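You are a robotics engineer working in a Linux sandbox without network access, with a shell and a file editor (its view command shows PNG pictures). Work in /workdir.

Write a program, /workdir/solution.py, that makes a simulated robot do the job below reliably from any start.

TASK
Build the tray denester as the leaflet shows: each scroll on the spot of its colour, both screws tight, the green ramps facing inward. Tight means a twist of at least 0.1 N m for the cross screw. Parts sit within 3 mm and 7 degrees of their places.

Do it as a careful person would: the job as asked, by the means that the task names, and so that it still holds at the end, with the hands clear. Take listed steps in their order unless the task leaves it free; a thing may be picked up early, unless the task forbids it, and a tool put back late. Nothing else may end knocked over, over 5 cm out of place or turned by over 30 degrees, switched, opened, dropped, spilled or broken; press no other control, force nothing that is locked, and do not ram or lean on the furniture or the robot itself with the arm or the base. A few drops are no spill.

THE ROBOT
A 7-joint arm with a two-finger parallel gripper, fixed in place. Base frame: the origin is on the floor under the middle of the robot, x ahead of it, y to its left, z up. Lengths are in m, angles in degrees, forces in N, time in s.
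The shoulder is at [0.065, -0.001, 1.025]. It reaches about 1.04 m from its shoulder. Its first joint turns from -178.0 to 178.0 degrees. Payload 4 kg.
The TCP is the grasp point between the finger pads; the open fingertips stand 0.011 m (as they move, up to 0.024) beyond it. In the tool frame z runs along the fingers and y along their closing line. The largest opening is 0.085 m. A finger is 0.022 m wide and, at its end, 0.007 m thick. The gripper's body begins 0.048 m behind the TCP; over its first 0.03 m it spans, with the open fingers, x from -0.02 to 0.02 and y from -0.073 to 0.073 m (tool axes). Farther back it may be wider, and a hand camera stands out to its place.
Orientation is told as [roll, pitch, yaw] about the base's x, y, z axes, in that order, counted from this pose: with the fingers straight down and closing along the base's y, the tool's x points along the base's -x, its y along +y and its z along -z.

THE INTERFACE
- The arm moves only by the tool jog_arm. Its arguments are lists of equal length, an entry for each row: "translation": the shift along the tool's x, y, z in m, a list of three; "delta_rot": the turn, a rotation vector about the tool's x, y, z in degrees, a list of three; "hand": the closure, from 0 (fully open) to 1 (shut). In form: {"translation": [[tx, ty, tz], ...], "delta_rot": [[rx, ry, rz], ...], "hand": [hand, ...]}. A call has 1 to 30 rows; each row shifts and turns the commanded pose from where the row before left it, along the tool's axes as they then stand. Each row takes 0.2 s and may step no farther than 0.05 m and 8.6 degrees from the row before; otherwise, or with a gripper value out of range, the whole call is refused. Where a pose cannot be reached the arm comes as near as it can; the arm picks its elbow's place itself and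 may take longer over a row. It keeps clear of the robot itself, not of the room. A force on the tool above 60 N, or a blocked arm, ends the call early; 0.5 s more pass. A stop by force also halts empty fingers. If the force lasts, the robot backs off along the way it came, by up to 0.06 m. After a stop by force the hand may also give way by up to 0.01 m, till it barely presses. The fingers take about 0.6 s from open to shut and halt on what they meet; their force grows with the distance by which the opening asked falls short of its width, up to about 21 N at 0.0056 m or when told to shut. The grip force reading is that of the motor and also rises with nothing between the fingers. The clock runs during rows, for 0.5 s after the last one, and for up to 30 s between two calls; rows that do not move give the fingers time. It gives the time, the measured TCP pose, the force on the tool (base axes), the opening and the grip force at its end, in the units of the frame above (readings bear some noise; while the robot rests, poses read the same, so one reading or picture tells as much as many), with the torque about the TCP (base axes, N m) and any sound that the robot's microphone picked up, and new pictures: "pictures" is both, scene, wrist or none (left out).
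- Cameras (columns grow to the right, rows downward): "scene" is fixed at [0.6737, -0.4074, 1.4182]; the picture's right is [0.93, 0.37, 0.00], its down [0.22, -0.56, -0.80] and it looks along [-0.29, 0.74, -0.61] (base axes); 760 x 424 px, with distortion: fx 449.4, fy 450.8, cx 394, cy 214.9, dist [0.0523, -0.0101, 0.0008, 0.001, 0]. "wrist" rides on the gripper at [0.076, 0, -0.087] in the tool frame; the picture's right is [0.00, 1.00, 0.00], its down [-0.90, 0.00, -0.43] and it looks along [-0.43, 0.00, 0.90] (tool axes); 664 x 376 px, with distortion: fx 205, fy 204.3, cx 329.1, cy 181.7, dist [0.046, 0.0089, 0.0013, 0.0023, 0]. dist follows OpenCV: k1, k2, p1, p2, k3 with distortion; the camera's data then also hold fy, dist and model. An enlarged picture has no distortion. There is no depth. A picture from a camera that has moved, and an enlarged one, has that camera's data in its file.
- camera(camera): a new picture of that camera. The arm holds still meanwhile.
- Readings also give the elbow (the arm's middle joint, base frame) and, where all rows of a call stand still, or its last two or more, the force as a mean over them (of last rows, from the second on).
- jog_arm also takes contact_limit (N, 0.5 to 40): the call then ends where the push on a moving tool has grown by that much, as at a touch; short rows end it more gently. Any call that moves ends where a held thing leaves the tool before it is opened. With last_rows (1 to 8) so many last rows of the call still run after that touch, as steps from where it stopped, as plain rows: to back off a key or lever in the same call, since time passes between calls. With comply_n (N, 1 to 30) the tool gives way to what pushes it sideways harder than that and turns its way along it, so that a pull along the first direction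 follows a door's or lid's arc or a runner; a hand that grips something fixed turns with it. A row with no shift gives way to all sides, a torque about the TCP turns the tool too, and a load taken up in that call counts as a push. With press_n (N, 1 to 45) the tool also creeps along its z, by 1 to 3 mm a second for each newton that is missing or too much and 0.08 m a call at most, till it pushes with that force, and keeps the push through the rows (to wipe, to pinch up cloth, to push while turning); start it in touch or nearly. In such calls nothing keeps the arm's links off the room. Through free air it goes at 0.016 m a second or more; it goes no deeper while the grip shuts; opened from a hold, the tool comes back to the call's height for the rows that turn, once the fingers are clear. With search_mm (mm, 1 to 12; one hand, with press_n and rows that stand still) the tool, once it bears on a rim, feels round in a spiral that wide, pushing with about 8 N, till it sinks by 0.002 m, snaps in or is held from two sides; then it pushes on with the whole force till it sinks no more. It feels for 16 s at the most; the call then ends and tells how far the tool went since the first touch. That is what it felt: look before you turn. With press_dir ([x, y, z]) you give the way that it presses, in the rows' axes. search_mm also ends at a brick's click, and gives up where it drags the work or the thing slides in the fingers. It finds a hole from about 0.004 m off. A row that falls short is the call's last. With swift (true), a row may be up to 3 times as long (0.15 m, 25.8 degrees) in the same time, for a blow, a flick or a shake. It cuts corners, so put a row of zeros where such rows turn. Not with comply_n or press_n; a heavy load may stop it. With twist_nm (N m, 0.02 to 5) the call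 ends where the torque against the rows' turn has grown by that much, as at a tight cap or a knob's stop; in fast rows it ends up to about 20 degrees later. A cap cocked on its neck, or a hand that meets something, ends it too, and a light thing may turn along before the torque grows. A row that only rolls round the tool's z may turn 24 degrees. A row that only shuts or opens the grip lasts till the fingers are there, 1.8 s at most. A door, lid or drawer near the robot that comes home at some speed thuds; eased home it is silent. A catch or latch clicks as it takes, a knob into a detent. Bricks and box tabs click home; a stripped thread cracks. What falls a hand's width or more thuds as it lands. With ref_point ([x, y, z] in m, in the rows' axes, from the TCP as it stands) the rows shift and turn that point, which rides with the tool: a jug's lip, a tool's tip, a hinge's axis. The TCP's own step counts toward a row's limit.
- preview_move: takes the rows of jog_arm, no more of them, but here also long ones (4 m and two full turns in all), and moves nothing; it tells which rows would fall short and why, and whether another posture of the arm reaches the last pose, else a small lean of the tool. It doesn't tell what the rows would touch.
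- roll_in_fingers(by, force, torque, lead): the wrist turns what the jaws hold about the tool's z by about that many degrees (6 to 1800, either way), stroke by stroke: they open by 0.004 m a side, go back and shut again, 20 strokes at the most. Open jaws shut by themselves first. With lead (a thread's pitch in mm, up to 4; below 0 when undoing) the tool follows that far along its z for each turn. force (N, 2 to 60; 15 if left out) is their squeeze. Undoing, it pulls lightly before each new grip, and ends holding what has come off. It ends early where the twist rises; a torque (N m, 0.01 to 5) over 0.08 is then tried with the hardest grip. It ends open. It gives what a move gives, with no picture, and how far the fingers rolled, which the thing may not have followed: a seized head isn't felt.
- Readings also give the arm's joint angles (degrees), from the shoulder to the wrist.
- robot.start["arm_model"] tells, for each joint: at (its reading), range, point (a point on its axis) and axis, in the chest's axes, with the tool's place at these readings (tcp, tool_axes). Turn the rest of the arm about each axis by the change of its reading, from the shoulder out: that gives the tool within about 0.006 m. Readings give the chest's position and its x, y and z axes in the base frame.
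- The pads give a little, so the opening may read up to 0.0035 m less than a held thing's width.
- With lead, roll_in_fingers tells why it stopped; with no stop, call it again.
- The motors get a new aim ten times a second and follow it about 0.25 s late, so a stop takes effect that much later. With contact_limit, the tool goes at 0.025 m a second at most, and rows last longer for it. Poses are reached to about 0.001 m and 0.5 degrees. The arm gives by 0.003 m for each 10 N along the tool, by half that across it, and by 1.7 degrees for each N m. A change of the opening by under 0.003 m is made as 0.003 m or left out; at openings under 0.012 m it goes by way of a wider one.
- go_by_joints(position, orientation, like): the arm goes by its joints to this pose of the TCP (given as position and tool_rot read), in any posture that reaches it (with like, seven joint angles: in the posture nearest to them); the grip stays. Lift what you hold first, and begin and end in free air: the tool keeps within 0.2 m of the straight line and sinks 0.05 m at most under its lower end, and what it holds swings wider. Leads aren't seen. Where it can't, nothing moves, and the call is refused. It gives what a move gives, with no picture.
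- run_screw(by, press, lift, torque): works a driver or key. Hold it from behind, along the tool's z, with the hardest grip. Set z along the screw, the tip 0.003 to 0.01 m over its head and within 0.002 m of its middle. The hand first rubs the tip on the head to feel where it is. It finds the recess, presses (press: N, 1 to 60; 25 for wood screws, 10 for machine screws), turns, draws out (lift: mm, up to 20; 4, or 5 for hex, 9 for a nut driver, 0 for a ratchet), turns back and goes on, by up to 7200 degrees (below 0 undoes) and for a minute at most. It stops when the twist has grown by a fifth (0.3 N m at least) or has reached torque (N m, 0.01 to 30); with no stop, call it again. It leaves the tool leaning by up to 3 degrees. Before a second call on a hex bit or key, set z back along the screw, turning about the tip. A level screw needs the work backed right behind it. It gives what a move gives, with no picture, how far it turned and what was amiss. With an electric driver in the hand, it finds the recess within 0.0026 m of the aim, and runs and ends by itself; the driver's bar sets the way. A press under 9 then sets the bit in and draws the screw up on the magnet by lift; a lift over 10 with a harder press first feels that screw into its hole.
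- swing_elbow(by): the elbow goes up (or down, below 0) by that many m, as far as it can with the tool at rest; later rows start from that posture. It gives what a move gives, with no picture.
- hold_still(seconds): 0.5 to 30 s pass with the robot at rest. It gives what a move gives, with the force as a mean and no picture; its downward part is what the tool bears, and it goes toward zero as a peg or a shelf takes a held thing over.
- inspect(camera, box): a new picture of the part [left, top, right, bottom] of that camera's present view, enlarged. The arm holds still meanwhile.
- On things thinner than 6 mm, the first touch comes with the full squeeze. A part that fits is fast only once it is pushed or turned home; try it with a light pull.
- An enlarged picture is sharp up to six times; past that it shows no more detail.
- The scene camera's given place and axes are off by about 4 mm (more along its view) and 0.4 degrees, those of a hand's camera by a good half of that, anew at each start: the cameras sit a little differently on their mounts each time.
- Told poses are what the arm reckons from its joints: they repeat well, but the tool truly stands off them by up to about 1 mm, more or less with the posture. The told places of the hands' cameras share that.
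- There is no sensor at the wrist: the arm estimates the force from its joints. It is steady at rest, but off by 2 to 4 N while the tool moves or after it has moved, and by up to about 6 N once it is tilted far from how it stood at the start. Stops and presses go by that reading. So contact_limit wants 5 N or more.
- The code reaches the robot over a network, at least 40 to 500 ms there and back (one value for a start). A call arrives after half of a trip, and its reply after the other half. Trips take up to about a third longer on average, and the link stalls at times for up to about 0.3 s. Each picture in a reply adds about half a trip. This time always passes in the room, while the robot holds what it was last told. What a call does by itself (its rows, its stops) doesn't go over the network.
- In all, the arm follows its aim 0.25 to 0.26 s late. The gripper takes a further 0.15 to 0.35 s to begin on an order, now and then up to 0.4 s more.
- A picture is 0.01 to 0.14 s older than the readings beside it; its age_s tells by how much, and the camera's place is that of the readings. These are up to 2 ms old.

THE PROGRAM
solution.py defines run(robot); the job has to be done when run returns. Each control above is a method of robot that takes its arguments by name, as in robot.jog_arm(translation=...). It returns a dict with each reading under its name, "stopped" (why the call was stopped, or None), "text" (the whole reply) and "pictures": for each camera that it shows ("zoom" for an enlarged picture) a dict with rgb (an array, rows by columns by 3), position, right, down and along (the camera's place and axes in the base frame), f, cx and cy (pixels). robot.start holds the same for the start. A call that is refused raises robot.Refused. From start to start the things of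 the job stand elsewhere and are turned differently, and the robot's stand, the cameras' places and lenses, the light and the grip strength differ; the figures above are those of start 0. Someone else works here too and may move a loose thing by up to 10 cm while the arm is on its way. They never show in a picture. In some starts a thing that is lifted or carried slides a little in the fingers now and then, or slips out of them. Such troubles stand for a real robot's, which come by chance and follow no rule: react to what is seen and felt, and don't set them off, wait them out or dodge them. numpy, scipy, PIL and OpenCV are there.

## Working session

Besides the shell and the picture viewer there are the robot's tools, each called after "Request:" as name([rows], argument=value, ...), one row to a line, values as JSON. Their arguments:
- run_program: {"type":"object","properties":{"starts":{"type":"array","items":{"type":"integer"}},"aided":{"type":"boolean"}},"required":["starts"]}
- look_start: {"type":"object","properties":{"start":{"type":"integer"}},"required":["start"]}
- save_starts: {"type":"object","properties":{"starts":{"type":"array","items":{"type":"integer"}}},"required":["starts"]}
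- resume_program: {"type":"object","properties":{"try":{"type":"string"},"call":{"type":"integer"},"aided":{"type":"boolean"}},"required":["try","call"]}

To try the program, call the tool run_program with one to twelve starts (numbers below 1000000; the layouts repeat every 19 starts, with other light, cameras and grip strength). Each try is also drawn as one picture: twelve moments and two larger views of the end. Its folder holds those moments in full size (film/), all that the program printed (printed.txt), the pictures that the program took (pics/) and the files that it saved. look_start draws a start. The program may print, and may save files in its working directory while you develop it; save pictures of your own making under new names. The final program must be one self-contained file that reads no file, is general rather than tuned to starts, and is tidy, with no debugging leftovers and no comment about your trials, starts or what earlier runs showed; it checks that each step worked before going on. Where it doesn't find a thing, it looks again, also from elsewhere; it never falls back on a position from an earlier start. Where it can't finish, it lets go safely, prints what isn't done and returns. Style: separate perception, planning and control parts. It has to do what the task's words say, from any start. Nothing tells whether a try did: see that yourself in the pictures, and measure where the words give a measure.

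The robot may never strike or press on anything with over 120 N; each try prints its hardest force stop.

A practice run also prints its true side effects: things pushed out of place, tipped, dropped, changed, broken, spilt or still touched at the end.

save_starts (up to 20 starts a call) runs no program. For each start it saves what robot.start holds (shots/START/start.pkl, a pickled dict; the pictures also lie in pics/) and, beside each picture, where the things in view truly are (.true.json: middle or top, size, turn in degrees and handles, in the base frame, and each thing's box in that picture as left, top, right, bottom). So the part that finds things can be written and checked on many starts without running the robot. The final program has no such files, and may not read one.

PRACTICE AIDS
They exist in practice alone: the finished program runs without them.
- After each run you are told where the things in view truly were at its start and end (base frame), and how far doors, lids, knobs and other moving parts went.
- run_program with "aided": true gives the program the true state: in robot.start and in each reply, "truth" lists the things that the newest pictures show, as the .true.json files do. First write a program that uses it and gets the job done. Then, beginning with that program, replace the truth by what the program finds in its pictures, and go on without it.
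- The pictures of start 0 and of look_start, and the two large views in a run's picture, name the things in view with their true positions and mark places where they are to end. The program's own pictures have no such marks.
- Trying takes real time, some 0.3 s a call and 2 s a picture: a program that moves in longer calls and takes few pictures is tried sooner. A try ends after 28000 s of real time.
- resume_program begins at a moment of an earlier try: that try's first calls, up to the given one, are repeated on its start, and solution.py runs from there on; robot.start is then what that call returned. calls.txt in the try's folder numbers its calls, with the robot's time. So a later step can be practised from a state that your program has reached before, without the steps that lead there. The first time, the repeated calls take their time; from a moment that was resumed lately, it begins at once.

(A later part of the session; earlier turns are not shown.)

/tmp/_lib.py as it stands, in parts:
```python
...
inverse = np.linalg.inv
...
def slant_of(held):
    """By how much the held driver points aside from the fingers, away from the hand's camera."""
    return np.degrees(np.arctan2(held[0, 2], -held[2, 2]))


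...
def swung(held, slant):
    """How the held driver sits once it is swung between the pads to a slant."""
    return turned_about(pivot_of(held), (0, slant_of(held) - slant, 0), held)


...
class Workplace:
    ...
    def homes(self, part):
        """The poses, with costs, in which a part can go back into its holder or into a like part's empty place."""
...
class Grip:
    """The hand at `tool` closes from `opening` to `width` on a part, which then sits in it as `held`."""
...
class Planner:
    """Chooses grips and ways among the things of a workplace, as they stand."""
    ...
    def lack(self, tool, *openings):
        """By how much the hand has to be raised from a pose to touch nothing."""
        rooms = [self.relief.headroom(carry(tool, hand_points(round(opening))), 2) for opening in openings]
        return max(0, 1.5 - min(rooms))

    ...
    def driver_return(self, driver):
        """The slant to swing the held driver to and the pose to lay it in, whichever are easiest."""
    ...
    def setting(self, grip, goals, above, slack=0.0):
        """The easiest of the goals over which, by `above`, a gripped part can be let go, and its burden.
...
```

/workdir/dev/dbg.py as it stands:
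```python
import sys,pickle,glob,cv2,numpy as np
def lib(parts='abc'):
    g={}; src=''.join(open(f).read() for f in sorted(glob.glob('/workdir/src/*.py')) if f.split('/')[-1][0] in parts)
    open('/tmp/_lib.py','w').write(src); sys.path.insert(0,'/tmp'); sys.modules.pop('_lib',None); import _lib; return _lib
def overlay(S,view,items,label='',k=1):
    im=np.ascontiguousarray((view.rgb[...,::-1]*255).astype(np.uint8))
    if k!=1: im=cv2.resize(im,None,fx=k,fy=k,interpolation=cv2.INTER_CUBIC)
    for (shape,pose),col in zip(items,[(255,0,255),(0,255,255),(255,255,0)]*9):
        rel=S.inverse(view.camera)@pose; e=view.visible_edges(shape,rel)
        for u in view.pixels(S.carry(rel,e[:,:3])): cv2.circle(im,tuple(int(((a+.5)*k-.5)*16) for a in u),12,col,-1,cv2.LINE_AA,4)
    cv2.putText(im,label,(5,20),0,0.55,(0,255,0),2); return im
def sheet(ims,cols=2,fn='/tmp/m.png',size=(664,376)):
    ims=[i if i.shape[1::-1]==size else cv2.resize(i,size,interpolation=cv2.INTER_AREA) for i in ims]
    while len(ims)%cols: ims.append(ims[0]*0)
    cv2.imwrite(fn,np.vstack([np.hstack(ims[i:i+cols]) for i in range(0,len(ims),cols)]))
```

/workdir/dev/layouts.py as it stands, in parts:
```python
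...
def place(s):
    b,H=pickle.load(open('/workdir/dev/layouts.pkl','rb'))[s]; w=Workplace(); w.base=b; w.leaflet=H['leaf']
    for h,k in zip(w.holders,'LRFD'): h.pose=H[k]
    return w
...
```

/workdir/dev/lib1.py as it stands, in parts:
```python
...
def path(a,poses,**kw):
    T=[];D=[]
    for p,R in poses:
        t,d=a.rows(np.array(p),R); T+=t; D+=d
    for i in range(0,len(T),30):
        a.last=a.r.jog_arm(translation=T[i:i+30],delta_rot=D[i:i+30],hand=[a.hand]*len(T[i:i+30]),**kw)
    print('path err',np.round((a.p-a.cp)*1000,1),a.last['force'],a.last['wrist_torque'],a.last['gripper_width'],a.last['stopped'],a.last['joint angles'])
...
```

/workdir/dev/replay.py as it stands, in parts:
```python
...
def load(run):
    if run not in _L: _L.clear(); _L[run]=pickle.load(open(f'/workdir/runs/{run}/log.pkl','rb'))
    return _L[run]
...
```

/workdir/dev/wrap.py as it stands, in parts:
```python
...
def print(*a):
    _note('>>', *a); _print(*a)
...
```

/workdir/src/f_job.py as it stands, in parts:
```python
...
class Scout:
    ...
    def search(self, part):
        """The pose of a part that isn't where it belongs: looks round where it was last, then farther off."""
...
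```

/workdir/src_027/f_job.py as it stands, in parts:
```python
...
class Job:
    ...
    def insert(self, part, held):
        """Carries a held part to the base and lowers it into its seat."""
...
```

Request:
run_program(starts=[116,121,113,125,126,127,128,129,130,131,132,133], aided=true)

```text
start 116: the program ran to its end; ended at 1887 s after 681 calls; force stops 0; side effects: none; picture: runs/041_start116/film.png
truly, at the start (base frame, m): blue scroll middle [0.027, 0.59, 0.784], turned -44.0 degrees; blue scroll middle [0.169, 0.452, 0.784], turned -44.0 degrees; yellow scroll middle [0.074, 0.544, 0.784], turned -44.0 degrees; yellow scroll middle [0.121, 0.498, 0.784], turned -44.0 degrees; guide rod middle [0.075, 0.64, 0.813], turned -44.0 degrees; guide rod middle [0.123, 0.594, 0.813], turned -44.0 degrees; guide rod middle [0.17, 0.548, 0.813], turned -44.0 degrees; guide rod middle [0.217, 0.502, 0.813], turned -44.0 degrees; bearing bar middle [0.496, 0.123, 0.772], turned -44.0 degrees; end guide middle [0.612, 0.108, 0.795], turned -44.0 degrees; bearing bar middle [0.594, 0.027, 0.772], turned -44.0 degrees; end guide middle [0.662, 0.059, 0.795], turned -44.0 degrees; top frame middle [0.317, 0.626, 0.757], turned -50.0 degrees; cross screw middle [0.523, 0.195, 0.771], turned -44.0 degrees; cross screw middle [0.562, 0.157, 0.771], turned -44.0 degrees; parts board middle [0.57, 0.1, 0.758], turned -44.0 degrees
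truly, at the end (base frame, m): blue scroll middle [0.382, 0.383, 0.794], turned -44.0 degrees; blue scroll middle [0.529, 0.417, 0.794], turned -43.0 degrees; yellow scroll middle [0.439, 0.326, 0.794], turned -44.0 degrees; yellow scroll middle [0.473, 0.474, 0.794], turned -45.0 degrees; guide rod middle [0.361, 0.418, 0.841], turned -45.0 degrees; guide rod middle [0.474, 0.305, 0.841], turned -51.0 degrees; guide rod middle [0.438, 0.494, 0.841], turned -45.0 degrees; guide rod middle [0.551, 0.381, 0.841], turned -45.0 degrees; bearing bar middle [0.502, 0.446, 0.81], turned 134.0 degrees; end guide middle [0.4, 0.456, 0.805], turned 135.0 degrees; bearing bar middle [0.41, 0.354, 0.81], turned 134.0 degrees; end guide middle [0.513, 0.343, 0.805], turned -45.0 degrees; top frame middle [0.456, 0.4, 0.899], turned -45.0 degrees; cross screw middle [0.501, 0.445, 0.809], turned 127.0 degrees; cross screw middle [0.411, 0.354, 0.809], turned 134.0 degrees; leaflet middle [0.629, 0.639, 0.873], turned -53.0 degrees
The blue scroll: it has slipped from the fingers.
The blue scroll: the fingers met something on their way down.
real 2143 s, robot 1886 s, placed 15, pictures 180

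start 121: the program ran to its end; ended at 1561 s after 624 calls; force stops 0; side effects: none; picture: runs/041_start121/film.png
truly, at the start (base frame, m): blue scroll middle [0.086, 0.487, 0.784], turned -44.0 degrees; blue scroll middle [0.23, 0.351, 0.784], turned -44.0 degrees; yellow scroll middle [0.134, 0.442, 0.784], turned -44.0 degrees; yellow scroll middle [0.182, 0.396, 0.784], turned -44.0 degrees; guide rod middle [0.135, 0.538, 0.813], turned -44.0 degrees; guide rod middle [0.182, 0.493, 0.813], turned -44.0 degrees; guide rod middle [0.23, 0.447, 0.813], turned -44.0 degrees; guide rod middle [0.278, 0.402, 0.813], turned -44.0 degrees; bearing bar middle [0.561, 0.049, 0.772], turned -50.0 degrees; end guide middle [0.675, 0.023, 0.795], turned -50.0 degrees; bearing bar middle [0.65, -0.056, 0.772], turned -50.0 degrees; end guide middle [0.721, -0.031, 0.795], turned -50.0 degrees; top frame middle [0.299, 0.615, 0.757], turned -27.0 degrees; cross screw middle [0.594, 0.118, 0.771], turned -50.0 degrees; cross screw middle [0.63, 0.076, 0.771], turned -50.0 degrees; parts board middle [0.632, 0.019, 0.758], turned -50.0 degrees
truly, at the end (base frame, m): blue scroll middle [0.382, 0.312, 0.794], turned -45.0 degrees; blue scroll middle [0.53, 0.346, 0.794], turned -45.0 degrees; yellow scroll middle [0.439, 0.255, 0.794], turned -45.0 degrees; yellow scroll middle [0.474, 0.402, 0.794], turned -43.0 degrees; guide rod middle [0.361, 0.347, 0.841], turned -45.0 degrees; guide rod middle [0.474, 0.234, 0.841], turned -45.0 degrees; guide rod middle [0.438, 0.424, 0.841], turned -45.0 degrees; guide rod middle [0.551, 0.31, 0.841], turned -45.0 degrees; bearing bar middle [0.501, 0.374, 0.81], turned -46.0 degrees; end guide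 middle [0.4, 0.386, 0.805], turned 135.0 degrees; bearing bar middle [0.411, 0.283, 0.81], turned -46.0 degrees; end guide middle [0.513, 0.272, 0.805], turned -45.0 degrees; top frame middle [0.456, 0.329, 0.899], turned 135.0 degrees; cross screw middle [0.411, 0.284, 0.809], turned 131.0 degrees; leaflet middle [0.706, 0.504, 0.873], turned -30.0 degrees; cross screwdriver middle [0.669, 0.192, 0.755], turned 119.0 degrees
The driver: it has slid in the fingers.
The driver: it can't go back to its holder as it is held.
The driver: it can't go back to its holder as it is held.
real 1731 s, robot 1561 s, placed 15, pictures 162

start 113: the program ran to its end; ended at 1513 s after 559 calls; force stops 0; side effects: none; picture: runs/041_start113/film.png
truly, at the start (base frame, m): blue scroll middle [0.095, 0.636, 0.784], turned -51.0 degrees; blue scroll middle [0.22, 0.483, 0.784], turned -51.0 degrees; yellow scroll middle [0.136, 0.585, 0.784], turned -51.0 degrees; yellow scroll middle [0.178, 0.534, 0.784], turned -51.0 degrees; guide rod middle [0.149, 0.68, 0.813], turned -51.0 degrees; guide rod middle [0.191, 0.629, 0.813], turned -51.0 degrees; guide rod middle [0.232, 0.578, 0.813], turned -51.0 degrees; guide rod middle [0.274, 0.527, 0.813], turned -51.0 degrees; bearing bar middle [0.576, 0.137, 0.772], turned -33.0 degrees; end guide middle [0.693, 0.144, 0.795], turned -33.0 degrees; bearing bar middle [0.691, 0.061, 0.772], turned -33.0 degrees; end guide middle [0.751, 0.105, 0.795], turned -33.0 degrees; top frame middle [0.335, 0.728, 0.757], turned -56.0 degrees; cross screw middle [0.588, 0.212, 0.771], turned -33.0 degrees; cross screw middle [0.634, 0.182, 0.771], turned -33.0 degrees; parts board middle [0.184, 0.581,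 0.75], turned -51.0 degrees
truly, at the end (base frame, m): blue scroll middle [0.418, 0.418, 0.794], turned -45.0 degrees; blue scroll middle [0.565, 0.452, 0.794], turned -44.0 degrees; yellow scroll middle [0.474, 0.361, 0.794], turned -43.0 degrees; yellow scroll middle [0.509, 0.509, 0.794], turned -45.0 degrees; guide rod middle [0.397, 0.453, 0.84], turned -45.0 degrees; guide rod middle [0.51, 0.34, 0.841], turned -45.0 degrees; guide rod middle [0.473, 0.53, 0.84], turned -45.0 degrees; guide rod middle [0.586, 0.417, 0.841], turned -45.0 degrees; bearing bar middle [0.537, 0.481, 0.81], turned 133.0 degrees; end guide middle [0.435, 0.492, 0.805], turned 135.0 degrees; bearing bar middle [0.447, 0.389, 0.81], turned -46.0 degrees; end guide middle [0.548, 0.378, 0.805], turned -45.0 degrees; top frame middle [0.491, 0.435, 0.899], turned 135.0 degrees; cross screw middle [0.446, 0.39, 0.809], turned 136.0 degrees; leaflet middle [0.768, 0.534, 0.873], turned -52.0 degrees; parts board middle [0.184, 0.581, 0.75], turned -51.0 degrees
real 1641 s, robot 1513 s, placed 15, pictures 141

start 125: the program ran to its end; ended at 1345 s after 556 calls; force stops 0; side effects: none; picture: runs/041_start125/film.png
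truly, at the start (base frame, m): blue scroll middle [0.133, 0.593, 0.784], turned -52.0 degrees; blue scroll middle [0.255, 0.436, 0.784], turned -52.0 degrees; yellow scroll middle [0.174, 0.541, 0.784], turned -52.0 degrees; yellow scroll middle [0.214, 0.488, 0.784], turned -52.0 degrees; guide rod middle [0.188, 0.636, 0.813], turned -52.0 degrees; guide rod middle [0.229, 0.583, 0.813], turned -52.0 degrees; guide rod middle [0.269, 0.531, 0.813], turned -52.0 degrees; guide rod middle [0.31, 0.479, 0.813], turned -52.0 degrees; bearing bar middle [0.611, 0.135, 0.772], turned -49.0 degrees; end guide middle [0.726, 0.111, 0.795], turned -49.0 degrees; bearing bar middle [0.703, 0.031, 0.772], turned -49.0 degrees; end guide middle [0.772, 0.058, 0.795], turned -49.0 degrees; top frame middle [0.484, 0.714, 0.757], turned -14.0 degrees; cross screw middle [0.643, 0.204, 0.771], turned -49.0 degrees; cross screw middle [0.68, 0.163, 0.771], turned -49.0 degrees; parts board middle [0.222, 0.536, 0.75], turned -52.0 degrees
truly, at the end (base frame, m): blue scroll middle [0.453, 0.383, 0.794], turned -45.0 degrees; blue scroll middle [0.6, 0.417, 0.794], turned -45.0 degrees; yellow scroll middle [0.51, 0.327, 0.794], turned -45.0 degrees; yellow scroll middle [0.543, 0.473, 0.794], turned -44.0 degrees; guide rod middle [0.432, 0.418, 0.841], turned -45.0 degrees; guide rod middle [0.545, 0.305, 0.841], turned -45.0 degrees; guide rod middle [0.508, 0.494, 0.841], turned -45.0 degrees; guide rod middle [0.621, 0.381, 0.841], turned -45.0 degrees; bearing bar middle [0.572, 0.445, 0.81], turned -46.0 degrees; end guide middle [0.471, 0.456, 0.805], turned 135.0 degrees; bearing bar middle [0.482, 0.355, 0.81], turned -46.0 degrees; end guide middle [0.583, 0.343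, 0.805], turned -45.0 degrees; top frame middle [0.527, 0.4, 0.899], turned -45.0 degrees; cross screw middle [0.482, 0.354, 0.809], turned 126.0 degrees; leaflet middle [0.78, 0.481, 0.873], turned -66.0 degrees; cross screwdriver middle [0.76, 0.2, 0.755], turned 133.0 degrees
real 1489 s, robot 1345 s, placed 15, pictures 142

start 126: the program ran to its end; ended at 1460 s after 578 calls; force stops 0; side effects: none; picture: runs/041_start126/film.png
truly, at the start (base frame, m): blue scroll middle [0.035, 0.621, 0.784], turned -45.0 degrees; blue scroll middle [0.174, 0.48, 0.784], turned -45.0 degrees; yellow scroll middle [0.081, 0.574, 0.784], turned -45.0 degrees; yellow scroll middle [0.128, 0.527, 0.784], turned -45.0 degrees; guide rod middle [0.085, 0.67, 0.813], turned -45.0 degrees; guide rod middle [0.131, 0.623, 0.813], turned -45.0 degrees; guide rod middle [0.177, 0.576, 0.813], turned -45.0 degrees; guide rod middle [0.224, 0.529, 0.813], turned -45.0 degrees; bearing bar middle [0.526, 0.15, 0.772], turned -42.0 degrees; end guide middle [0.643, 0.14, 0.795], turned -42.0 degrees; bearing bar middle [0.63, 0.059, 0.772], turned -42.0 degrees; end guide middle [0.696, 0.094, 0.795], turned -42.0 degrees; top frame middle [0.317, 0.706, 0.757], turned -46.0 degrees; cross screw middle [0.55, 0.223, 0.771], turned -42.0 degrees; cross screw middle [0.591, 0.187, 0.771], turned -42.0 degrees; parts board middle [0.129, 0.575, 0.75], turned -45.0 degrees
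truly, at the end (base frame, m): blue scroll middle [0.347, 0.418, 0.794], turned -45.0 degrees; blue scroll middle [0.494, 0.452, 0.794], turned -45.0 degrees; yellow scroll middle [0.404, 0.362, 0.794], turned -45.0 degrees; yellow scroll middle [0.438, 0.509, 0.794], turned -45.0 degrees; guide rod middle [0.326, 0.453, 0.841], turned -45.0 degrees; guide rod middle [0.439, 0.34, 0.84], turned -45.0 degrees; guide rod middle [0.402, 0.53, 0.841], turned -45.0 degrees; guide rod middle [0.515, 0.416, 0.841], turned -45.0 degrees; bearing bar middle [0.466, 0.48, 0.81], turned 134.0 degrees; end guide middle [0.364, 0.492, 0.805], turned 135.0 degrees; bearing bar middle [0.375, 0.39, 0.81], turned 134.0 degrees; end guide middle [0.477, 0.378, 0.805], turned -45.0 degrees; top frame middle [0.421, 0.435, 0.899], turned -45.0 degrees; cross screw middle [0.466, 0.48, 0.809], turned 114.0 degrees; cross screw middle [0.375, 0.39, 0.809], turned 150.0 degrees; leaflet middle [0.694, 0.541, 0.873], turned -42.0 degrees
real 1594 s, robot 1460 s, placed 15, pictures 144

start 127: the program ran to its end; ended at 1690 s after 624 calls; force stops 0; side effects: none; picture: runs/041_start127/film.png
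truly, at the start (base frame, m): blue scroll middle [0.113, 0.544, 0.784], turned -44.0 degrees; blue scroll middle [0.255, 0.406, 0.784], turned -44.0 degrees; yellow scroll middle [0.16, 0.498, 0.784], turned -44.0 degrees; yellow scroll middle [0.208, 0.452, 0.784], turned -44.0 degrees; guide rod middle [0.162, 0.594, 0.813], turned -44.0 degrees; guide rod middle [0.209, 0.548, 0.813], turned -44.0 degrees; guide rod middle [0.256, 0.502, 0.813], turned -44.0 degrees; guide rod middle [0.304, 0.456, 0.813], turned -44.0 degrees; bearing bar middle [0.544, 0.095, 0.772], turned -50.0 degrees; end guide middle [0.658, 0.068, 0.795], turned -50.0 degrees; bearing bar middle [0.632, -0.011, 0.772], turned -50.0 degrees; end guide middle [0.703, 0.014, 0.795], turned -50.0 degrees; top frame middle [0.375, 0.627, 0.757], turned -44.0 degrees; cross screw middle [0.577, 0.163, 0.771], turned -50.0 degrees; cross screw middle [0.613, 0.121, 0.771], turned -50.0 degrees; parts board middle [0.208, 0.5, 0.75], turned -44.0 degrees
truly, at the end (base frame, m): blue scroll middle [0.418, 0.347, 0.794], turned -45.0 degrees; blue scroll middle [0.565, 0.381, 0.794], turned -44.0 degrees; yellow scroll middle [0.475, 0.29, 0.794], turned -45.0 degrees; yellow scroll middle [0.509, 0.438, 0.794], turned -44.0 degrees; guide rod middle [0.397, 0.383, 0.841], turned -45.0 degrees; guide rod middle [0.51, 0.269, 0.841], turned -45.0 degrees; guide rod middle [0.473, 0.459, 0.841], turned -45.0 degrees; guide rod middle [0.586, 0.346, 0.84], turned -45.0 degrees; bearing bar middle [0.537, 0.409, 0.81], turned -46.0 degrees; end guide middle [0.435, 0.421, 0.805], turned 135.0 degrees; bearing bar middle [0.447, 0.318, 0.81], turned -46.0 degrees; end guide middle [0.548, 0.308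, 0.805], turned -45.0 degrees; top frame middle [0.491, 0.364, 0.899], turned 135.0 degrees; cross screw middle [0.446, 0.319, 0.809], turned 132.0 degrees; cross screwdriver middle [0.694, 0.188, 0.755], turned 130.0 degrees; hoop rest middle [0.375, 0.627, 0.746], turned -44.0 degrees
The blue scroll: it isn't where it was.
real 1907 s, robot 1690 s, placed 15, pictures 162

start 128: the program ran to its end; ended at 1446 s after 577 calls; force stops 0; side effects: none; picture: runs/041_start128/film.png
truly, at the start (base frame, m): blue scroll middle [0.012, 0.61, 0.784], turned -41.0 degrees; blue scroll middle [0.161, 0.48, 0.784], turned -41.0 degrees; yellow scroll middle [0.062, 0.567, 0.784], turned -41.0 degrees; yellow scroll middle [0.111, 0.523, 0.784], turned -41.0 degrees; guide rod middle [0.058, 0.663, 0.813], turned -41.0 degrees; guide rod middle [0.108, 0.619, 0.813], turned -41.0 degrees; guide rod middle [0.157, 0.576, 0.813], turned -41.0 degrees; guide rod middle [0.207, 0.532, 0.813], turned -41.0 degrees; bearing bar middle [0.498, 0.127, 0.772], turned -45.0 degrees; end guide middle [0.613, 0.109, 0.795], turned -45.0 degrees; bearing bar middle [0.595, 0.029, 0.772], turned -45.0 degrees; end guide middle [0.663, 0.06, 0.795], turned -45.0 degrees; top frame middle [0.258, 0.702, 0.757], turned -38.0 degrees; cross screw middle [0.525, 0.198, 0.771], turned -45.0 degrees; cross screw middle [0.564, 0.159, 0.771], turned -45.0 degrees; parts board middle [0.109, 0.571, 0.75], turned -41.0 degrees
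truly, at the end (base frame, m): blue scroll middle [0.347, 0.418, 0.794], turned -44.0 degrees; blue scroll middle [0.494, 0.452, 0.794], turned -45.0 degrees; yellow scroll middle [0.403, 0.361, 0.794], turned -45.0 degrees; yellow scroll middle [0.438, 0.509, 0.794], turned -46.0 degrees; guide rod middle [0.326, 0.453, 0.841], turned -45.0 degrees; guide rod middle [0.439, 0.34, 0.841], turned -45.0 degrees; guide rod middle [0.402, 0.53, 0.841], turned -45.0 degrees; guide rod middle [0.515, 0.416, 0.841], turned -45.0 degrees; bearing bar middle [0.466, 0.481, 0.81], turned 134.0 degrees; end guide middle [0.364, 0.491, 0.805], turned 135.0 degrees; bearing bar middle [0.375, 0.39, 0.81], turned 134.0 degrees; end guide middle [0.478, 0.378, 0.805], turned -45.0 degrees; top frame middle [0.421, 0.435, 0.899], turned -45.0 degrees; cross screw middle [0.466, 0.48, 0.809], turned 97.0 degrees; cross screw middle [0.375, 0.39, 0.809], turned 125.0 degrees; leaflet middle [0.638, 0.59, 0.873], turned -49.0 degrees
The yellow scroll: it isn't where it was.
real 1734 s, robot 1446 s, placed 15, pictures 151

start 129: the program ran to its end; ended at 1593 s after 555 calls; force stops 1, the hardest at 60 N; side effects: none; picture: runs/041_start129/film.png
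truly, at the start (base frame, m): blue scroll middle [0.068, 0.63, 0.784], turned -36.0 degrees; blue scroll middle [0.228, 0.513, 0.784], turned -36.0 degrees; yellow scroll middle [0.121, 0.591, 0.784], turned -36.0 degrees; yellow scroll middle [0.174, 0.552, 0.784], turned -36.0 degrees; guide rod middle [0.11, 0.687, 0.813], turned -36.0 degrees; guide rod middle [0.163, 0.647, 0.813], turned -36.0 degrees; guide rod middle [0.216, 0.608, 0.813], turned -36.0 degrees; guide rod middle [0.269, 0.569, 0.813], turned -36.0 degrees; bearing bar middle [0.567, 0.189, 0.772], turned -53.0 degrees; end guide middle [0.679, 0.156, 0.795], turned -53.0 degrees; bearing bar middle [0.65, 0.079, 0.772], turned -53.0 degrees; end guide middle [0.722, 0.1, 0.795], turned -53.0 degrees; top frame middle [0.338, 0.704, 0.757], turned -43.0 degrees; cross screw middle [0.604, 0.256, 0.771], turned -53.0 degrees; cross screw middle [0.637, 0.212, 0.771], turned -53.0 degrees; parts board middle [0.169, 0.6, 0.75], turned -36.0 degrees
truly, at the end (base frame, m): blue scroll middle [0.418, 0.418, 0.794], turned -45.0 degrees; blue scroll middle [0.564, 0.452, 0.794], turned -45.0 degrees; yellow scroll middle [0.474, 0.362, 0.794], turned -45.0 degrees; yellow scroll middle [0.508, 0.508, 0.794], turned -45.0 degrees; guide rod middle [0.397, 0.453, 0.841], turned -45.0 degrees; guide rod middle [0.51, 0.34, 0.84], turned -45.0 degrees; guide rod middle [0.473, 0.53, 0.841], turned -45.0 degrees; guide rod middle [0.586, 0.416, 0.841], turned -45.0 degrees; bearing bar middle [0.536, 0.48, 0.81], turned 134.0 degrees; end guide middle [0.435, 0.492, 0.805], turned 135.0 degrees; bearing bar middle [0.446, 0.39, 0.81], turned 134.0 degrees; end guide middle [0.548, 0.379, 0.805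], turned -45.0 degrees; top frame middle [0.491, 0.435, 0.899], turned 135.0 degrees; cross screw middle [0.446, 0.39, 0.809], turned 85.0 degrees; leaflet middle [0.733, 0.523, 0.873], turned -57.0 degrees; cross screwdriver middle [0.704, 0.29, 0.755], turned 140.0 degrees
real 1666 s, robot 1593 s, placed 15, pictures 141

start 130: the program ran to its end; ended at 1603 s after 667 calls; force stops 0; side effects: none; picture: runs/041_start130/film.png
truly, at the start (base frame, m): blue scroll middle [0.07, 0.64, 0.784], turned -39.0 degrees; blue scroll middle [0.225, 0.516, 0.784], turned -39.0 degrees; yellow scroll middle [0.122, 0.599, 0.784], turned -39.0 degrees; yellow scroll middle [0.173, 0.557, 0.784], turned -39.0 degrees; guide rod middle [0.114, 0.695, 0.813], turned -39.0 degrees; guide rod middle [0.166, 0.653, 0.813], turned -39.0 degrees; guide rod middle [0.217, 0.612, 0.813], turned -39.0 degrees; guide rod middle [0.268, 0.571, 0.813], turned -39.0 degrees; bearing bar middle [0.532, 0.188, 0.772], turned -49.0 degrees; end guide middle [0.647, 0.164, 0.795], turned -49.0 degrees; bearing bar middle [0.623, 0.085, 0.772], turned -49.0 degrees; end guide middle [0.693, 0.111, 0.795], turned -49.0 degrees; top frame middle [0.331, 0.761, 0.757], turned -28.0 degrees; parts board middle [0.169, 0.605, 0.75], turned -39.0 degrees
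truly, at the end (base frame, m): blue scroll middle [0.383, 0.454, 0.794], turned -45.0 degrees; blue scroll middle [0.53, 0.487, 0.794], turned -45.0 degrees; yellow scroll middle [0.439, 0.397, 0.794], turned -45.0 degrees; yellow scroll middle [0.473, 0.543, 0.794], turned -45.0 degrees; guide rod middle [0.361, 0.489, 0.841], turned -45.0 degrees; guide rod middle [0.475, 0.375, 0.841], turned -45.0 degrees; guide rod middle [0.438, 0.565, 0.841], turned -40.0 degrees; guide rod middle [0.551, 0.452, 0.84], turned -45.0 degrees; bearing bar middle [0.501, 0.515, 0.81], turned 135.0 degrees; end guide middle [0.4, 0.527, 0.805], turned 135.0 degrees; bearing bar middle [0.411, 0.426, 0.81], turned 134.0 degrees; end guide middle [0.513, 0.414, 0.805], turned -45.0 degrees; top frame middle [0.456, 0.47, 0.899], turned -45.0 degrees; cross screw middle [0.411, 0.425, 0.809], turned 85.0 degrees; leaflet middle [0.69, 0.613, 0.873], turned -55.0 degrees; parts board middle [0.169, 0.605, 0.75], turned -39.0 degrees
The top frame: it has shifted in the fingers.
real 1831 s, robot 1603 s, placed 15, pictures 153

start 131: the program ran to its end; ended at 1385 s after 570 calls; force stops 0; side effects: none; picture: runs/041_start131/film.png
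truly, at the start (base frame, m): blue scroll middle [0.083, 0.569, 0.784], turned -44.0 degrees; blue scroll middle [0.227, 0.432, 0.784], turned -44.0 degrees; yellow scroll middle [0.131, 0.523, 0.784], turned -44.0 degrees; yellow scroll middle [0.179, 0.478, 0.784], turned -44.0 degrees; guide rod middle [0.132, 0.619, 0.813], turned -44.0 degrees; guide rod middle [0.179, 0.574, 0.813], turned -44.0 degrees; guide rod middle [0.227, 0.528, 0.813], turned -44.0 degrees; guide rod middle [0.275, 0.483, 0.813], turned -44.0 degrees; bearing bar middle [0.559, 0.077, 0.772], turned -49.0 degrees; end guide middle [0.674, 0.051, 0.795], turned -49.0 degrees; bearing bar middle [0.649, -0.028, 0.772], turned -49.0 degrees; end guide middle [0.719, -0.002, 0.795], turned -49.0 degrees; top frame middle [0.397, 0.665, 0.757], turned -15.0 degrees; parts board middle [0.179, 0.526, 0.75], turned -44.0 degrees
truly, at the end (base frame, m): blue scroll middle [0.418, 0.347, 0.794], turned -45.0 degrees; blue scroll middle [0.565, 0.381, 0.794], turned -45.0 degrees; yellow scroll middle [0.474, 0.291, 0.794], turned -45.0 degrees; yellow scroll middle [0.509, 0.438, 0.794], turned -45.0 degrees; guide rod middle [0.397, 0.383, 0.841], turned -45.0 degrees; guide rod middle [0.51, 0.269, 0.841], turned -45.0 degrees; guide rod middle [0.473, 0.459, 0.841], turned -45.0 degrees; guide rod middle [0.586, 0.346, 0.841], turned -45.0 degrees; bearing bar middle [0.536, 0.409, 0.81], turned -46.0 degrees; end guide middle [0.435, 0.421, 0.805], turned 135.0 degrees; bearing bar middle [0.446, 0.319, 0.81], turned -46.0 degrees; end guide middle [0.548, 0.308, 0.805], turned -45.0 degrees; top frame middle [0.491, 0.364, 0.899], turned -45.0 degrees; cross screw middle [0.537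, 0.409, 0.809], turned 135.0 degrees; cross screw middle [0.446, 0.319, 0.809], turned 137.0 degrees; leaflet middle [0.764, 0.47, 0.873], turned -47.0 degrees
real 1517 s, robot 1385 s, placed 15, pictures 140

start 132: the program ran to its end; ended at 1499 s after 572 calls; force stops 0; side effects: none; picture: runs/041_start132/film.png
truly, at the start (base frame, m): blue scroll middle [0.095, 0.636, 0.784], turned -51.0 degrees; blue scroll middle [0.22, 0.483, 0.784], turned -51.0 degrees; yellow scroll middle [0.136, 0.585, 0.784], turned -51.0 degrees; yellow scroll middle [0.178, 0.534, 0.784], turned -51.0 degrees; guide rod middle [0.149, 0.68, 0.813], turned -51.0 degrees; guide rod middle [0.191, 0.629, 0.813], turned -51.0 degrees; guide rod middle [0.232, 0.578, 0.813], turned -51.0 degrees; guide rod middle [0.274, 0.527, 0.813], turned -51.0 degrees; bearing bar middle [0.576, 0.137, 0.772], turned -33.0 degrees; end guide middle [0.693, 0.144, 0.795], turned -33.0 degrees; bearing bar middle [0.691, 0.061, 0.772], turned -33.0 degrees; end guide middle [0.751, 0.105, 0.795], turned -33.0 degrees; top frame middle [0.335, 0.728, 0.757], turned -56.0 degrees; parts board middle [0.184, 0.581, 0.75], turned -51.0 degrees
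truly, at the end (base frame, m): blue scroll middle [0.418, 0.418, 0.794], turned -45.0 degrees; blue scroll middle [0.565, 0.452, 0.794], turned -44.0 degrees; yellow scroll middle [0.474, 0.361, 0.794], turned -45.0 degrees; yellow scroll middle [0.508, 0.509, 0.794], turned -45.0 degrees; guide rod middle [0.397, 0.453, 0.841], turned -45.0 degrees; guide rod middle [0.51, 0.34, 0.841], turned -45.0 degrees; guide rod middle [0.473, 0.53, 0.84], turned -45.0 degrees; guide rod middle [0.586, 0.417, 0.841], turned -38.0 degrees; bearing bar middle [0.537, 0.481, 0.81], turned 134.0 degrees; end guide middle [0.434, 0.491, 0.805], turned 135.0 degrees; bearing bar middle [0.445, 0.389, 0.81], turned 133.0 degrees; end guide middle [0.548, 0.378, 0.805], turned -45.0 degrees; top frame middle [0.491, 0.435, 0.899], turned 135.0 degrees; cross screw middle [0.446, 0.39, 0.809], turned 132.0 degrees; leaflet middle [0.768, 0.534, 0.873], turned -52.0 degrees; parts board middle [0.184, 0.581, 0.75], turned -51.0 degrees
The driver: it has shifted in the fingers.
real 1613 s, robot 1499 s, placed 15, pictures 145

start 133: the program ran to its end; ended at 1687 s after 638 calls; force stops 0; side effects: none; picture: runs/041_start133/film.png
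truly, at the start (base frame, m): blue scroll middle [0.107, 0.606, 0.784], turned -45.0 degrees; blue scroll middle [0.248, 0.467, 0.784], turned -45.0 degrees; yellow scroll middle [0.154, 0.56, 0.784], turned -45.0 degrees; yellow scroll middle [0.201, 0.513, 0.784], turned -45.0 degrees; guide rod middle [0.156, 0.656, 0.813], turned -45.0 degrees; guide rod middle [0.203, 0.61, 0.813], turned -45.0 degrees; guide rod middle [0.25, 0.563, 0.813], turned -45.0 degrees; guide rod middle [0.297, 0.517, 0.813], turned -45.0 degrees; bearing bar middle [0.547, 0.17, 0.772], turned -51.0 degrees; end guide middle [0.66, 0.141, 0.795], turned -51.0 degrees; bearing bar middle [0.634, 0.063, 0.772], turned -51.0 degrees; end guide middle [0.704, 0.087, 0.795], turned -51.0 degrees; top frame middle [0.32, 0.682, 0.757], turned -53.0 degrees; cross screw middle [0.581, 0.238, 0.771], turned -51.0 degrees; cross screw middle [0.616, 0.196, 0.771], turned -51.0 degrees; parts board middle [0.202, 0.561, 0.75], turned -45.0 degrees
truly, at the end (base frame, m): blue scroll middle [0.418, 0.418, 0.794], turned -44.0 degrees; blue scroll middle [0.565, 0.452, 0.794], turned -45.0 degrees; yellow scroll middle [0.474, 0.362, 0.794], turned -45.0 degrees; yellow scroll middle [0.508, 0.508, 0.794], turned -45.0 degrees; guide rod middle [0.397, 0.453, 0.841], turned -45.0 degrees; guide rod middle [0.51, 0.34, 0.841], turned -45.0 degrees; guide rod middle [0.473, 0.53, 0.841], turned -45.0 degrees; guide rod middle [0.586, 0.416, 0.84], turned -45.0 degrees; bearing bar middle [0.536, 0.48, 0.81], turned 134.0 degrees; end guide middle [0.435, 0.492, 0.805], turned 134.0 degrees; bearing bar middle [0.446, 0.39, 0.81], turned 135.0 degrees; end guide middle [0.549, 0.378, 0.805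], turned -45.0 degrees; top frame middle [0.491, 0.435, 0.899], turned -45.0 degrees; cross screw middle [0.537, 0.48, 0.809], turned 87.0 degrees; cross screw middle [0.446, 0.39, 0.809], turned 83.0 degrees; leaflet middle [0.642, 0.652, 0.873], turned -43.0 degrees
The driver: it can't go back to its holder as it is held.
The driver: it can't go back to its holder as it is held.
The driver: it can't go back to its holder as it is held.
The driver: it has slipped from the fingers.
The driver: it has slipped from the fingers.
The driver: it has slid in the fingers.
real 1838 s, robot 1687 s, placed 15, pictures 159
```

```bash
cd /workdir && for r in 041_start121 041_start133; do echo "### $r"; awk '{a[NR]=$0; if($0~/swing_driver/ && c++==1) last=NR} END{for(i=last;i<=last+22&&i<=NR;i++) print a[i]}' runs/$r/log.txt | cut -c1-170; done; echo; grep -n "STOP" runs/041_start129/log.txt | grep -v "changed by as much\|torque" | cut -c1-330
```

```text
### 041_start121
240 t620  bring<swing_driver [587.3, 303.9, 890.6] [-26.0, 45.7, -79.0] w33.3 F [1.1, 0.8, -0.6] j [-23, 27, -22, 104, 93]   
   held bring driver pic 79 sup 0.70 d [-0.2, -0.1, -0.4, 0.0, 0.0, 0.6] at [596.8, 207.2, 767.4]
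242 t625  bring<swing_driver [529.4, 337.4, 952.6] [-0.2, 57.5, -45.1] w33.3 F [1.7, 1.0, -0.4] j [-31, 45, -23, 97, 113]   
   held bring driver pic 80 sup 0.69 d [-0.2, 0.0, -0.6, 0.0, 0.0, 0.5] at [576.8, 289.1, 811.1]
244 t635  bring<swing_driver [443.2, 341.3, 968.9] [-0.1, 57.5, -45.1] w33.3 F [1.1, 1.0, -1.2] j [-34, 70, -26, 83, 117]   
245 t636  go<swing [443.1, 341.3, 968.4] [-0.2, 57.6, -45.1] w33.3 F [1.0, 1.0, -1.3] j [-34, 70, -26, 83, 117]   
246 t638  go<move [442.6, 341.9, 913.2] [-0.2, 57.6, -45.2] w33.3 F [1.8, 0.0, 0.2] j [-33, 72, -24, 78, 121]   
247 t639  go<move [456.4, 328.5, 914.4] [-0.2, 58.0, -45.1] w33.3 F [-0.6, 1.9, 1.6] j [-33, 70, -23, 81, 121]   
248 t645  swing_driver<use_driver [493.6, 290.8, 936.5] [0.2, -0.4, -45.1] w31.5 F [0.8, 2.0, 0.2] j [-13, 80, 9, 66, 94]   
249 t646  go<move [493.3, 291.1, 999.8] [-0.1, 0.0, -45.1] w31.5 F [1.2, 0.3, -1.1] j [-14, 72, 8, 76, 95]   
250 t648  go<swing [513.9, 360.9, 994.2] [-0.1, -0.1, -45.1] w31.5 F [0.9, 1.1, 0.7] j [-14, 58, 9, 82, 90]   
   fit look_at_tip BIT pic 81 sup 0.81 d [8.7, -0.9, -0.0, -0.0, -0.0, -0.0] at [520.2, 354.2, 828.6]
252 t648  go<move [510.4, 364.9, 992.6] [-0.1, 1.2, -45.1] w31.5 F [1.8, 0.8, -0.1] j [-14, 58, 8, 82, 90]   
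253 t650  feel<gauge [510.3, 365.2, 985.7] [0.0, 1.2, -45.1] w31.5 F [0.4, 1.0, 0.4] j [-14, 59, 8, 81, 90] STOP stopped in row 6: the force on the tool changed by as muc
   fit look_at_tip BIT pic 82 sup 0.93 d [-1.8, 0.1, -0.0, 0.0, -0.0, 0.0] at [513.0, 362.8, 814.8]
255 t651  go<move [509.9, 366.0, 999.8] [-0.1, 1.2, -45.1] w31.5 F [1.7, 1.1, -0.5] j [-15, 57, 8, 83, 90]   
   fit gauge SCREW pic 82 sup 0.94 d [0.5, 0.3, 0.0, -0.0, -0.0, -0.0] at [502.4, 374.0, 800.3]
256 t653  go<swing [497.4, 374.5, 997.0] [-0.1, 0.6, -11.9] w31.5 F [1.1, 0.3, -1.2] j [-22, 57, 14, 83, 118]   
257 t654  go<move [497.5, 374.8, 997.3] [0.0, 0.6, -12.0] w31.5 F [1.4, 0.7, -0.8] j [-22, 57, 14, 83, 118]   
258 t656  feel<drive [496.3, 375.2, 989.8] [-0.1, 0.9, -12.0] w31.5 F [0.0, 1.1, 0.6] j [-22, 58, 14, 82, 118] STOP stopped in row 6: the force on the tool changed by as 
259 t656  drive<<genexpr> [497.1, 375.0, 989.8] [0.0, 1.1, -12.0] w31.5 F [-2.0, 0.1, 8.4] j [-22, 58, 14, 82, 118]   
260 t664  drive<<genexpr> [503.1, 368.4, 988.9] [0.3, 0.9, 92.5] w31.5 F [0.3, -0.6, 6.5] j [34, 60, -21, 84, -113]   
261 t665  go<move [502.4, 369.3, 997.7] [-0.1, 0.8, 92.0] w31.5 F [1.1, -0.3, -0.1] j [34, 59, -21, 85, -114]   
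### 041_start133
227 t637  bring<swing_driver [617.1, 384.1, 831.4] [-33.8, 3.0, -132.0] w32.8 F [-2.0, -1.2, -2.3] j [-16, 17, -15, 96, 24]   
   held bring driver pic 77 sup 0.65 d [0.4, 0.4, -0.6, 0.0, 0.0, 0.8] at [504.5, 277.7, 806.4]
229 t644  bring<swing_driver [547.0, 433.1, 922.0] [-34.4, 33.6, -96.6] w32.8 F [-3.2, -1.5, -2.8] j [-28, 30, -18, 94, 64]   
   held bring driver pic 78 sup 0.65 d [0.3, 0.4, -0.6, 0.0, 0.0, 0.6] at [520.8, 315.1, 821.8]
231 t652  bring<swing_driver [479.6, 446.5, 970.9] [0.3, 57.7, -44.8] w32.8 F [-3.6, -1.7, -1.2] j [-40, 49, -20, 86, 104]   
232 t654 swing_elbow lift_elbow<bring<swing_driver [479.5, 446.4, 970.7] [0.2, 57.8, -44.8] w32.8 F [-3.1, -2.5, -3.2] j [-16, 49, -40, 91, 113]   
233 t655  go<swing [479.5, 446.3, 970.4] [0.1, 57.8, -44.9] w32.8 F [-3.1, -2.5, -3.2] j [-16, 49, -40, 91, 113]   
234 t657  go<move [479.7, 446.4, 914.6] [0.2, 57.8, -44.9] w32.8 F [-2.9, -1.3, -1.2] j [-14, 52, -40, 88, 118]   
235 t659  go<move [493.0, 432.6, 916.1] [0.1, 57.9, -44.9] w32.8 F [-5.2, -3.3, -1.0] j [-14, 49, -40, 90, 118]   
236 t664  swing_driver<use_driver [528.8, 397.6, 941.2] [0.0, -0.2, -45.0] w31.5 F [-0.6, -2.0, 0.5] j [7, 54, -5, 78, 97]   
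237 t666  go<move [528.7, 397.5, 1002.8] [-0.1, -0.1, -45.0] w31.5 F [-1.8, -1.5, -0.9] j [8, 45, -6, 89, 97]   
238 t667  go<swing [547.9, 466.0, 998.0] [0.1, -0.1, -45.1] w31.5 F [-1.0, -1.9, -1.5] j [8, 12, -7, 105, 92]   
   fit look_at_tip BIT pic 79 sup 0.96 d [0.9, -0.1, -0.0, 0.0, 0.0, 0.0] at [549.3, 465.7, 829.5]
240 t669  go<move [547.9, 466.6, 996.5] [0.1, 0.0, -45.1] w31.5 F [-1.1, -1.8, -1.9] j [8, 13, -7, 105, 92]   
241 t670  feel<gauge [547.9, 466.6, 989.2] [0.8, 0.2, -45.1] w31.5 F [-0.7, -1.6, -1.0] j [7, 19, -7, 100, 92] STOP stopped in row 5: the force on the tool changed by as 
   fit look_at_tip BIT pic 80 sup 0.97 d [1.7, -0.0, -0.0, 0.0, 0.0, 0.0] at [551.4, 467.3, 815.1]
243 t672  go<move [547.7, 465.8, 1002.8] [0.7, 0.2, -45.1] w31.5 F [-0.7, -3.0, -2.3] j [7, 14, -7, 104, 92]   
   fit gauge SCREW pic 80 sup 0.96 d [0.2, 0.4, 0.0, 0.0, -0.0, -0.0] at [537.5, 480.0, 800.6]
244 t674  go<swing [533.3, 477.4, 1001.6] [1.0, -0.3, -7.0] w31.5 F [-0.4, -1.6, 1.0] j [4, 18, -3, 101, 128]   
245 t675  go<move [533.6, 477.2, 1001.4] [1.0, -0.3, -7.1] w31.5 F [-0.5, -1.8, 1.4] j [4, 18, -4, 101, 128]   
246 t677  feel<drive [533.0, 476.8, 994.4] [1.1, -0.3, -7.0] w31.5 F [-1.1, -1.3, 1.9] j [3, 21, -3, 99, 128] STOP stopped in row 6: the force on the tool changed by as m
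247 t678  drive<<genexpr> [532.4, 477.6, 994.5] [0.9, -0.4, -7.0] w31.5 F [-2.3, -0.9, 7.4] j [4, 21, -3, 99, 128]   
248 t685  drive<<genexpr> [535.4, 475.5, 992.7] [-0.8, -0.5, 97.4] w31.5 F [-0.7, -3.1, 5.5] j [31, 22, -27, 100, -121]   

204:193 t496  feel<lower_into [537.2, 481.3, 843.1] [1.0, -1.5, -135.2] w10.9 F [-0.6, 5.9, -0.2] j [3, 37, -2, 80, 0] STOP stopped in row 6: the force on the tool passed its limit at 60 N (the readings are from after the stop); the c  
```

```bash
cd /workdir && for r in 041_start121 041_start133; do echo "### $r"; n=$(grep -n "swing_driver<use_driver" runs/$r/log.txt | sed -n 2p | cut -d: -f1); sed -n "$n,$((n+16))p" runs/$r/log.txt | grep -v Tz | cut -c1-140; done; echo; sed -n 198,212p runs/041_start129/log.txt | cut -c1-150; grep -h "limit at 60" runs/03[4-9]*/log.txt runs/04*/log.txt | cut -c1-125
```

```text
### 041_start121
386 t924  swing_driver<use_driver [378.1, 409.1, 906.2] [-0.1, 59.9, -45.5] w31.5 F [1.2, 1.3, 1.0] j [-40, 82, -26, 65, 118]   
387 t925  go<move [378.3, 408.7, 968.2] [0.0, 59.7, -45.5] w31.5 F [0.6, 1.9, -0.6] j [-41, 80, -27, 70, 113]   
   held use_driver driver pic 89 sup 0.41 d [-11.3, -0.1, -11.0, -0.0, 6.0, -0.1] at [423.9, 362.8, 822.8]
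   held bring driver pic 90 sup 0.64 d [3.7, 0.7, -3.3, 0.0, 2.0, 0.4] at [420.9, 365.2, 825.1]
>> The driver: it has slid in the fingers.
391 t929  go<move [378.9, 408.8, 975.1] [0.0, 59.7, -45.5] w31.5 F [0.0, 2.1, 0.2] j [-42, 80, -27, 71, 113]   
>> The driver: it can't go back to its holder as it is held.
393 t931  go<move [379.0, 409.1, 982.2] [0.0, 59.7, -45.5] w31.5 F [1.6, 1.8, -1.0] j [-42, 80, -27, 71, 112]   
>> The driver: it can't go back to its holder as it is held.
395 t938  feel<recover [378.4, 408.6, 906.4] [-0.1, 59.8, -45.6] w31.5 F [2.3, 2.0, 0.7] j [-40, 82, -25, 65, 118]   
396 t940  feel<recover [380.1, 407.1, 883.5] [0.1, 59.2, -45.5] w31.5 F [2.2, 0.6, 2.7] j [-40, 83, -24, 63, 119] STOP stopped in row 10: th
397 t942  open_to<recover [378.6, 408.5, 883.5] [-0.3, 59.9, -45.8] w44.5 F [1.5, 2.4, 1.6] j [-40, 82, -24, 63, 119]   
398 t944  go<move [379.1, 408.1, 923.3] [-0.3, 59.9, -45.8] w44.5 F [1.1, 1.8, 1.4] j [-41, 82, -25, 66, 116]   
399 t946  open_to<search [379.1, 408.5, 923.2] [-0.4, 59.9, -45.7] w85.3 F [1.8, 3.0, 2.0] j [-41, 81, -25, 66, 116]   
### 041_start133
403 t1013  swing_driver<use_driver [417.0, 510.4, 912.2] [-0.3, 55.0, -45.5] w31.5 F [-4.9, -0.6, 0.0] j [-27, 61, -31, 73, 111]   
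404 t1014  go<move [416.5, 510.7, 974.2] [-0.3, 54.8, -45.5] w31.5 F [-4.7, -1.8, -1.9] j [-28, 58, -31, 78, 106]   
   held use_driver driver pic 89 sup 0.64 d [-8.5, 0.3, -11.2, 0.0, 6.0, 0.7] at [455.7, 469.1, 827.7]
>> The driver: it can't go back to its holder as it is held.
407 t1018  go<move [416.8, 510.8, 981.3] [-0.2, 54.8, -45.4] w31.5 F [-5.0, -1.3, -1.7] j [-28, 57, -31, 78, 105]   
>> The driver: it can't go back to its holder as it is held.
409 t1020  go<move [416.4, 510.6, 988.0] [-0.3, 54.8, -45.5] w31.5 F [-3.8, -1.2, -1.6] j [-28, 57, -31, 79, 104]   
>> The driver: it can't go back to its holder as it is held.
411 t1028  feel<recover [416.4, 511.1, 913.9] [-0.3, 54.8, -45.5] w31.5 F [-5.0, -1.7, 0.0] j [-28, 61, -30, 73, 110]   
412 t1031  feel<recover [416.7, 510.0, 887.2] [0.2, 54.4, -45.1] w31.5 F [-3.6, -1.9, -1.6] j [-28, 62, -30, 70, 112] STOP stopped in row 12
413 t1032  open_to<recover [416.6, 510.6, 887.2] [0.0, 55.0, -45.3] w44.7 F [-4.8, -0.2, -1.6] j [-28, 62, -30, 71, 112]   
414 t1034  go<move [416.4, 511.3, 927.9] [0.0, 55.0, -45.3] w44.7 F [-2.9, -0.9, -0.2] j [-29, 60, -30, 73, 109]   
415 t1035  open_to<search [416.6, 510.9, 927.4] [0.0, 55.0, -45.3] w84.8 F [-3.3, -0.4, -0.2] j [-29, 60, -30, 73, 109]   
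416 t1039  go<travel [196.9, 537.7, 982.8] [0.3, 0.1, -104.1] w84.8 F [-1.8, -1.2, 0.7] j [5, 67, -2, 76, 2]   

188 t485  bring<lower_into [592.8, 442.4, 861.3] [0.2, 0.0, -137.0] w10.9 F [-1.3, 0.1, 1.1] j [3, 32, -2, 83, 4]   
   held bring cross screw pic 66 sup 0.82 d [-0.4, -0.1, -0.2, 0.0, -0.0, -0.0] at [592.5, 441.9, 822.0]
190 t491  bring<lower_into [536.4, 480.4, 861.0] [-0.1, -0.2, -135.0] w10.9 F [-1.6, -0.6, 0.3] j [2, 39, -2, 79, 0]   
   held lower_into cross screw pic 67 sup 0.78 d [-0.3, -0.1, -0.3, 0.0, -0.0, -0.0] at [536.0, 480.0, 821.8]
   fit seat_offset BAR pic 67 sup 0.81 d [-0.3, 0.7, 0.0, 0.0, 0.0, 0.0] at [536.9, 481.2, 805.0]
192 t493  go<move [537.4, 481.7, 857.6] [-0.1, -0.3, -135.1] w10.9 F [-0.7, 0.3, 1.2] j [2, 38, -2, 79, 0]   
193 t496  feel<lower_into [537.2, 481.3, 843.1] [1.0, -1.5, -135.2] w10.9 F [-0.6, 5.9, -0.2] j [3, 37, -2, 80, 0] STOP stopped in row 6: the force on
194 t557 roll_in_fingers roll_in<fit_part<persist [537.0, 480.8, 840.7] [-0.2, 2.0, 54.6] w17.1 F [0.6, -0.1, 0.5] j [24, 37, -21, 83, -162]   rolled 
195 t559  open_to<release [536.9, 480.8, 840.4] [-0.2, 2.1, 54.6] w20.4 F [0.5, -0.1, 0.6] j [24, 37, -21, 83, -162]   
196 t561  go<move [536.6, 481.0, 895.4] [-0.2, 2.1, 54.6] w20.4 F [-0.9, 0.1, -0.5] j [25, 30, -21, 90, -164]   
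   fit look_at SCREW pic 68 sup 0.90 d [0.0, 0.4, 0.7, 0.0, -0.0, -0.0] at [536.9, 480.7, 801.7]
== PART 7 cross screw call 197
198 t564  open_to<find [536.6, 481.0, 895.4] [-0.2, 2.1, 54.6] w23.2 F [-0.9, 0.1, -0.3] j [25, 30, -21, 90, -164]   
199 t570  go<travel [612.2, 148.5, 983.1] [0.2, 0.2, -165.0] w23.2 F [-0.1, 1.4, -0.4] j [-2, 62, 1, 78, -1]   
   fit sight BOARD pic 69 sup 0.93 d [-0.2, -5.8, -0.0, 0.0, -0.0, 0.1] at [637.6, 154.5, 740.0]
141 t339  bring<lower_into [535.1, 165.9, 802.4] [-0.1, 0.1, 154.7] w22.4 F [0.7, -0.4, -0.6] j [12, 93, -11, 45, -34] STOP s
193 t496  feel<lower_into [537.2, 481.3, 843.1] [1.0, -1.5, -135.2] w10.9 F [-0.6, 5.9, -0.2] j [3, 37, -2, 80, 0] STOP stopp
```

```bash
cd /workdir && cat > dev/drv_back.py <<'EOF'
import sys,glob,re; sys.path.insert(0,'/workdir/dev')
from layouts import *
for d in sorted(glob.glob('/workdir/runs/041_*')+glob.glob('/workdir/runs/042_*')):
    txt=open(d+'/log.txt').read(); m=re.search(r'held use_driver driver pic (\d+) sup ([\d.]+) d (.*?) at',txt); L=pickle.load(open(d+'/log.pkl','rb'))
    _,pose,sup,guess,cam,tool,op=L[int(m[1])]['fits'][0]
    nxt=L[int(m[1])+1]['fits']
    if nxt and nxt[0][0]=='DRIVER' and nxt[0][2]>sup and np.allclose(nxt[0][5],tool,atol=1): pose,sup=nxt[0][1:3]
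    s=int(d.split('start')[1]); w=place(s%19)
    for p in w.parts[:8]: p.placed=True
    dr=w.driver; dr.held=inverse(tool)@guess; pl=Planner(w)
    dr.held=swung(dr.held,0); slant,dr.rest=pl.driver_return(dr)
    dr.held=inverse(tool)@(pose if sup>0.4 else guess); out=[]
    for slack in (10,15,20,25):
        home,c=pl.setting(Grip(None,dr.held,31.5,None),w.homes(dr),0,slack)
        out.append('-' if home is None else '%.0f/%.0f'%(pl.lack(home@inverse(dr.held),31.5,40.5),c))
    print(s,'sup %.2f'%sup,m[3],'slant %.0f'%slant_of(dr.held),out)
EOF
python dev/drv_back.py
```

```text
113 sup 0.70 [5.6, 2.0, 10.6, -0.0, -6.0, 0.3] slant 94 ['-', '-', '-', '-']
116 sup 0.65 [2.2, -0.5, -7.8, -0.0, 6.0, -0.0] slant 86 ['4/3', '4/3', '4/3', '4/3']
121 sup 0.64 [-11.3, -0.1, -11.0, -0.0, 6.0, -0.1] slant 82 ['-', '12/4', '12/4', '12/4']
125 sup 0.76 [9.4, -0.7, 11.4, 0.0, -2.0, -0.1] slant 116 ['-', '-', '-', '-']
126 sup 0.69 [2.8, -0.4, -4.9, 0.0, 2.0, 0.3] slant 88 ['6/11', '6/11', '6/11', '6/11']
127 sup 0.70 [2.2, 0.2, -7.7, 0.0, 2.0, 0.3] slant 88 ['4/3', '4/3', '4/3', '4/3']
128 sup 0.72 [2.6, -0.6, -3.5, -0.0, 0.0, 0.2] slant 88 ['0/3', '0/3', '0/3', '0/3']
129 sup 0.71 [8.0, 1.7, 9.0, -0.0, -2.0, 0.8] slant 92 ['-', '11/38', '11/38', '11/38']
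130 sup 0.66 [-3.4, 0.7, -10.6, 0.0, 4.0, 0.4] slant 86 ['8/3', '8/3', '8/3', '8/3']
131 sup 0.66 [2.6, 0.0, -4.6, 0.0, 2.0, 0.3] slant 88 ['1/3', '1/3', '1/3', '1/3']
132 sup 0.69 [9.3, 2.1, 10.3, -0.0, -2.0, 0.8] slant 104 ['-', '-', '-', '-']
133 sup 0.64 [-8.5, 0.3, -11.2, 0.0, 6.0, 0.7] slant 76 ['-', '12/4', '12/4', '12/4']
```

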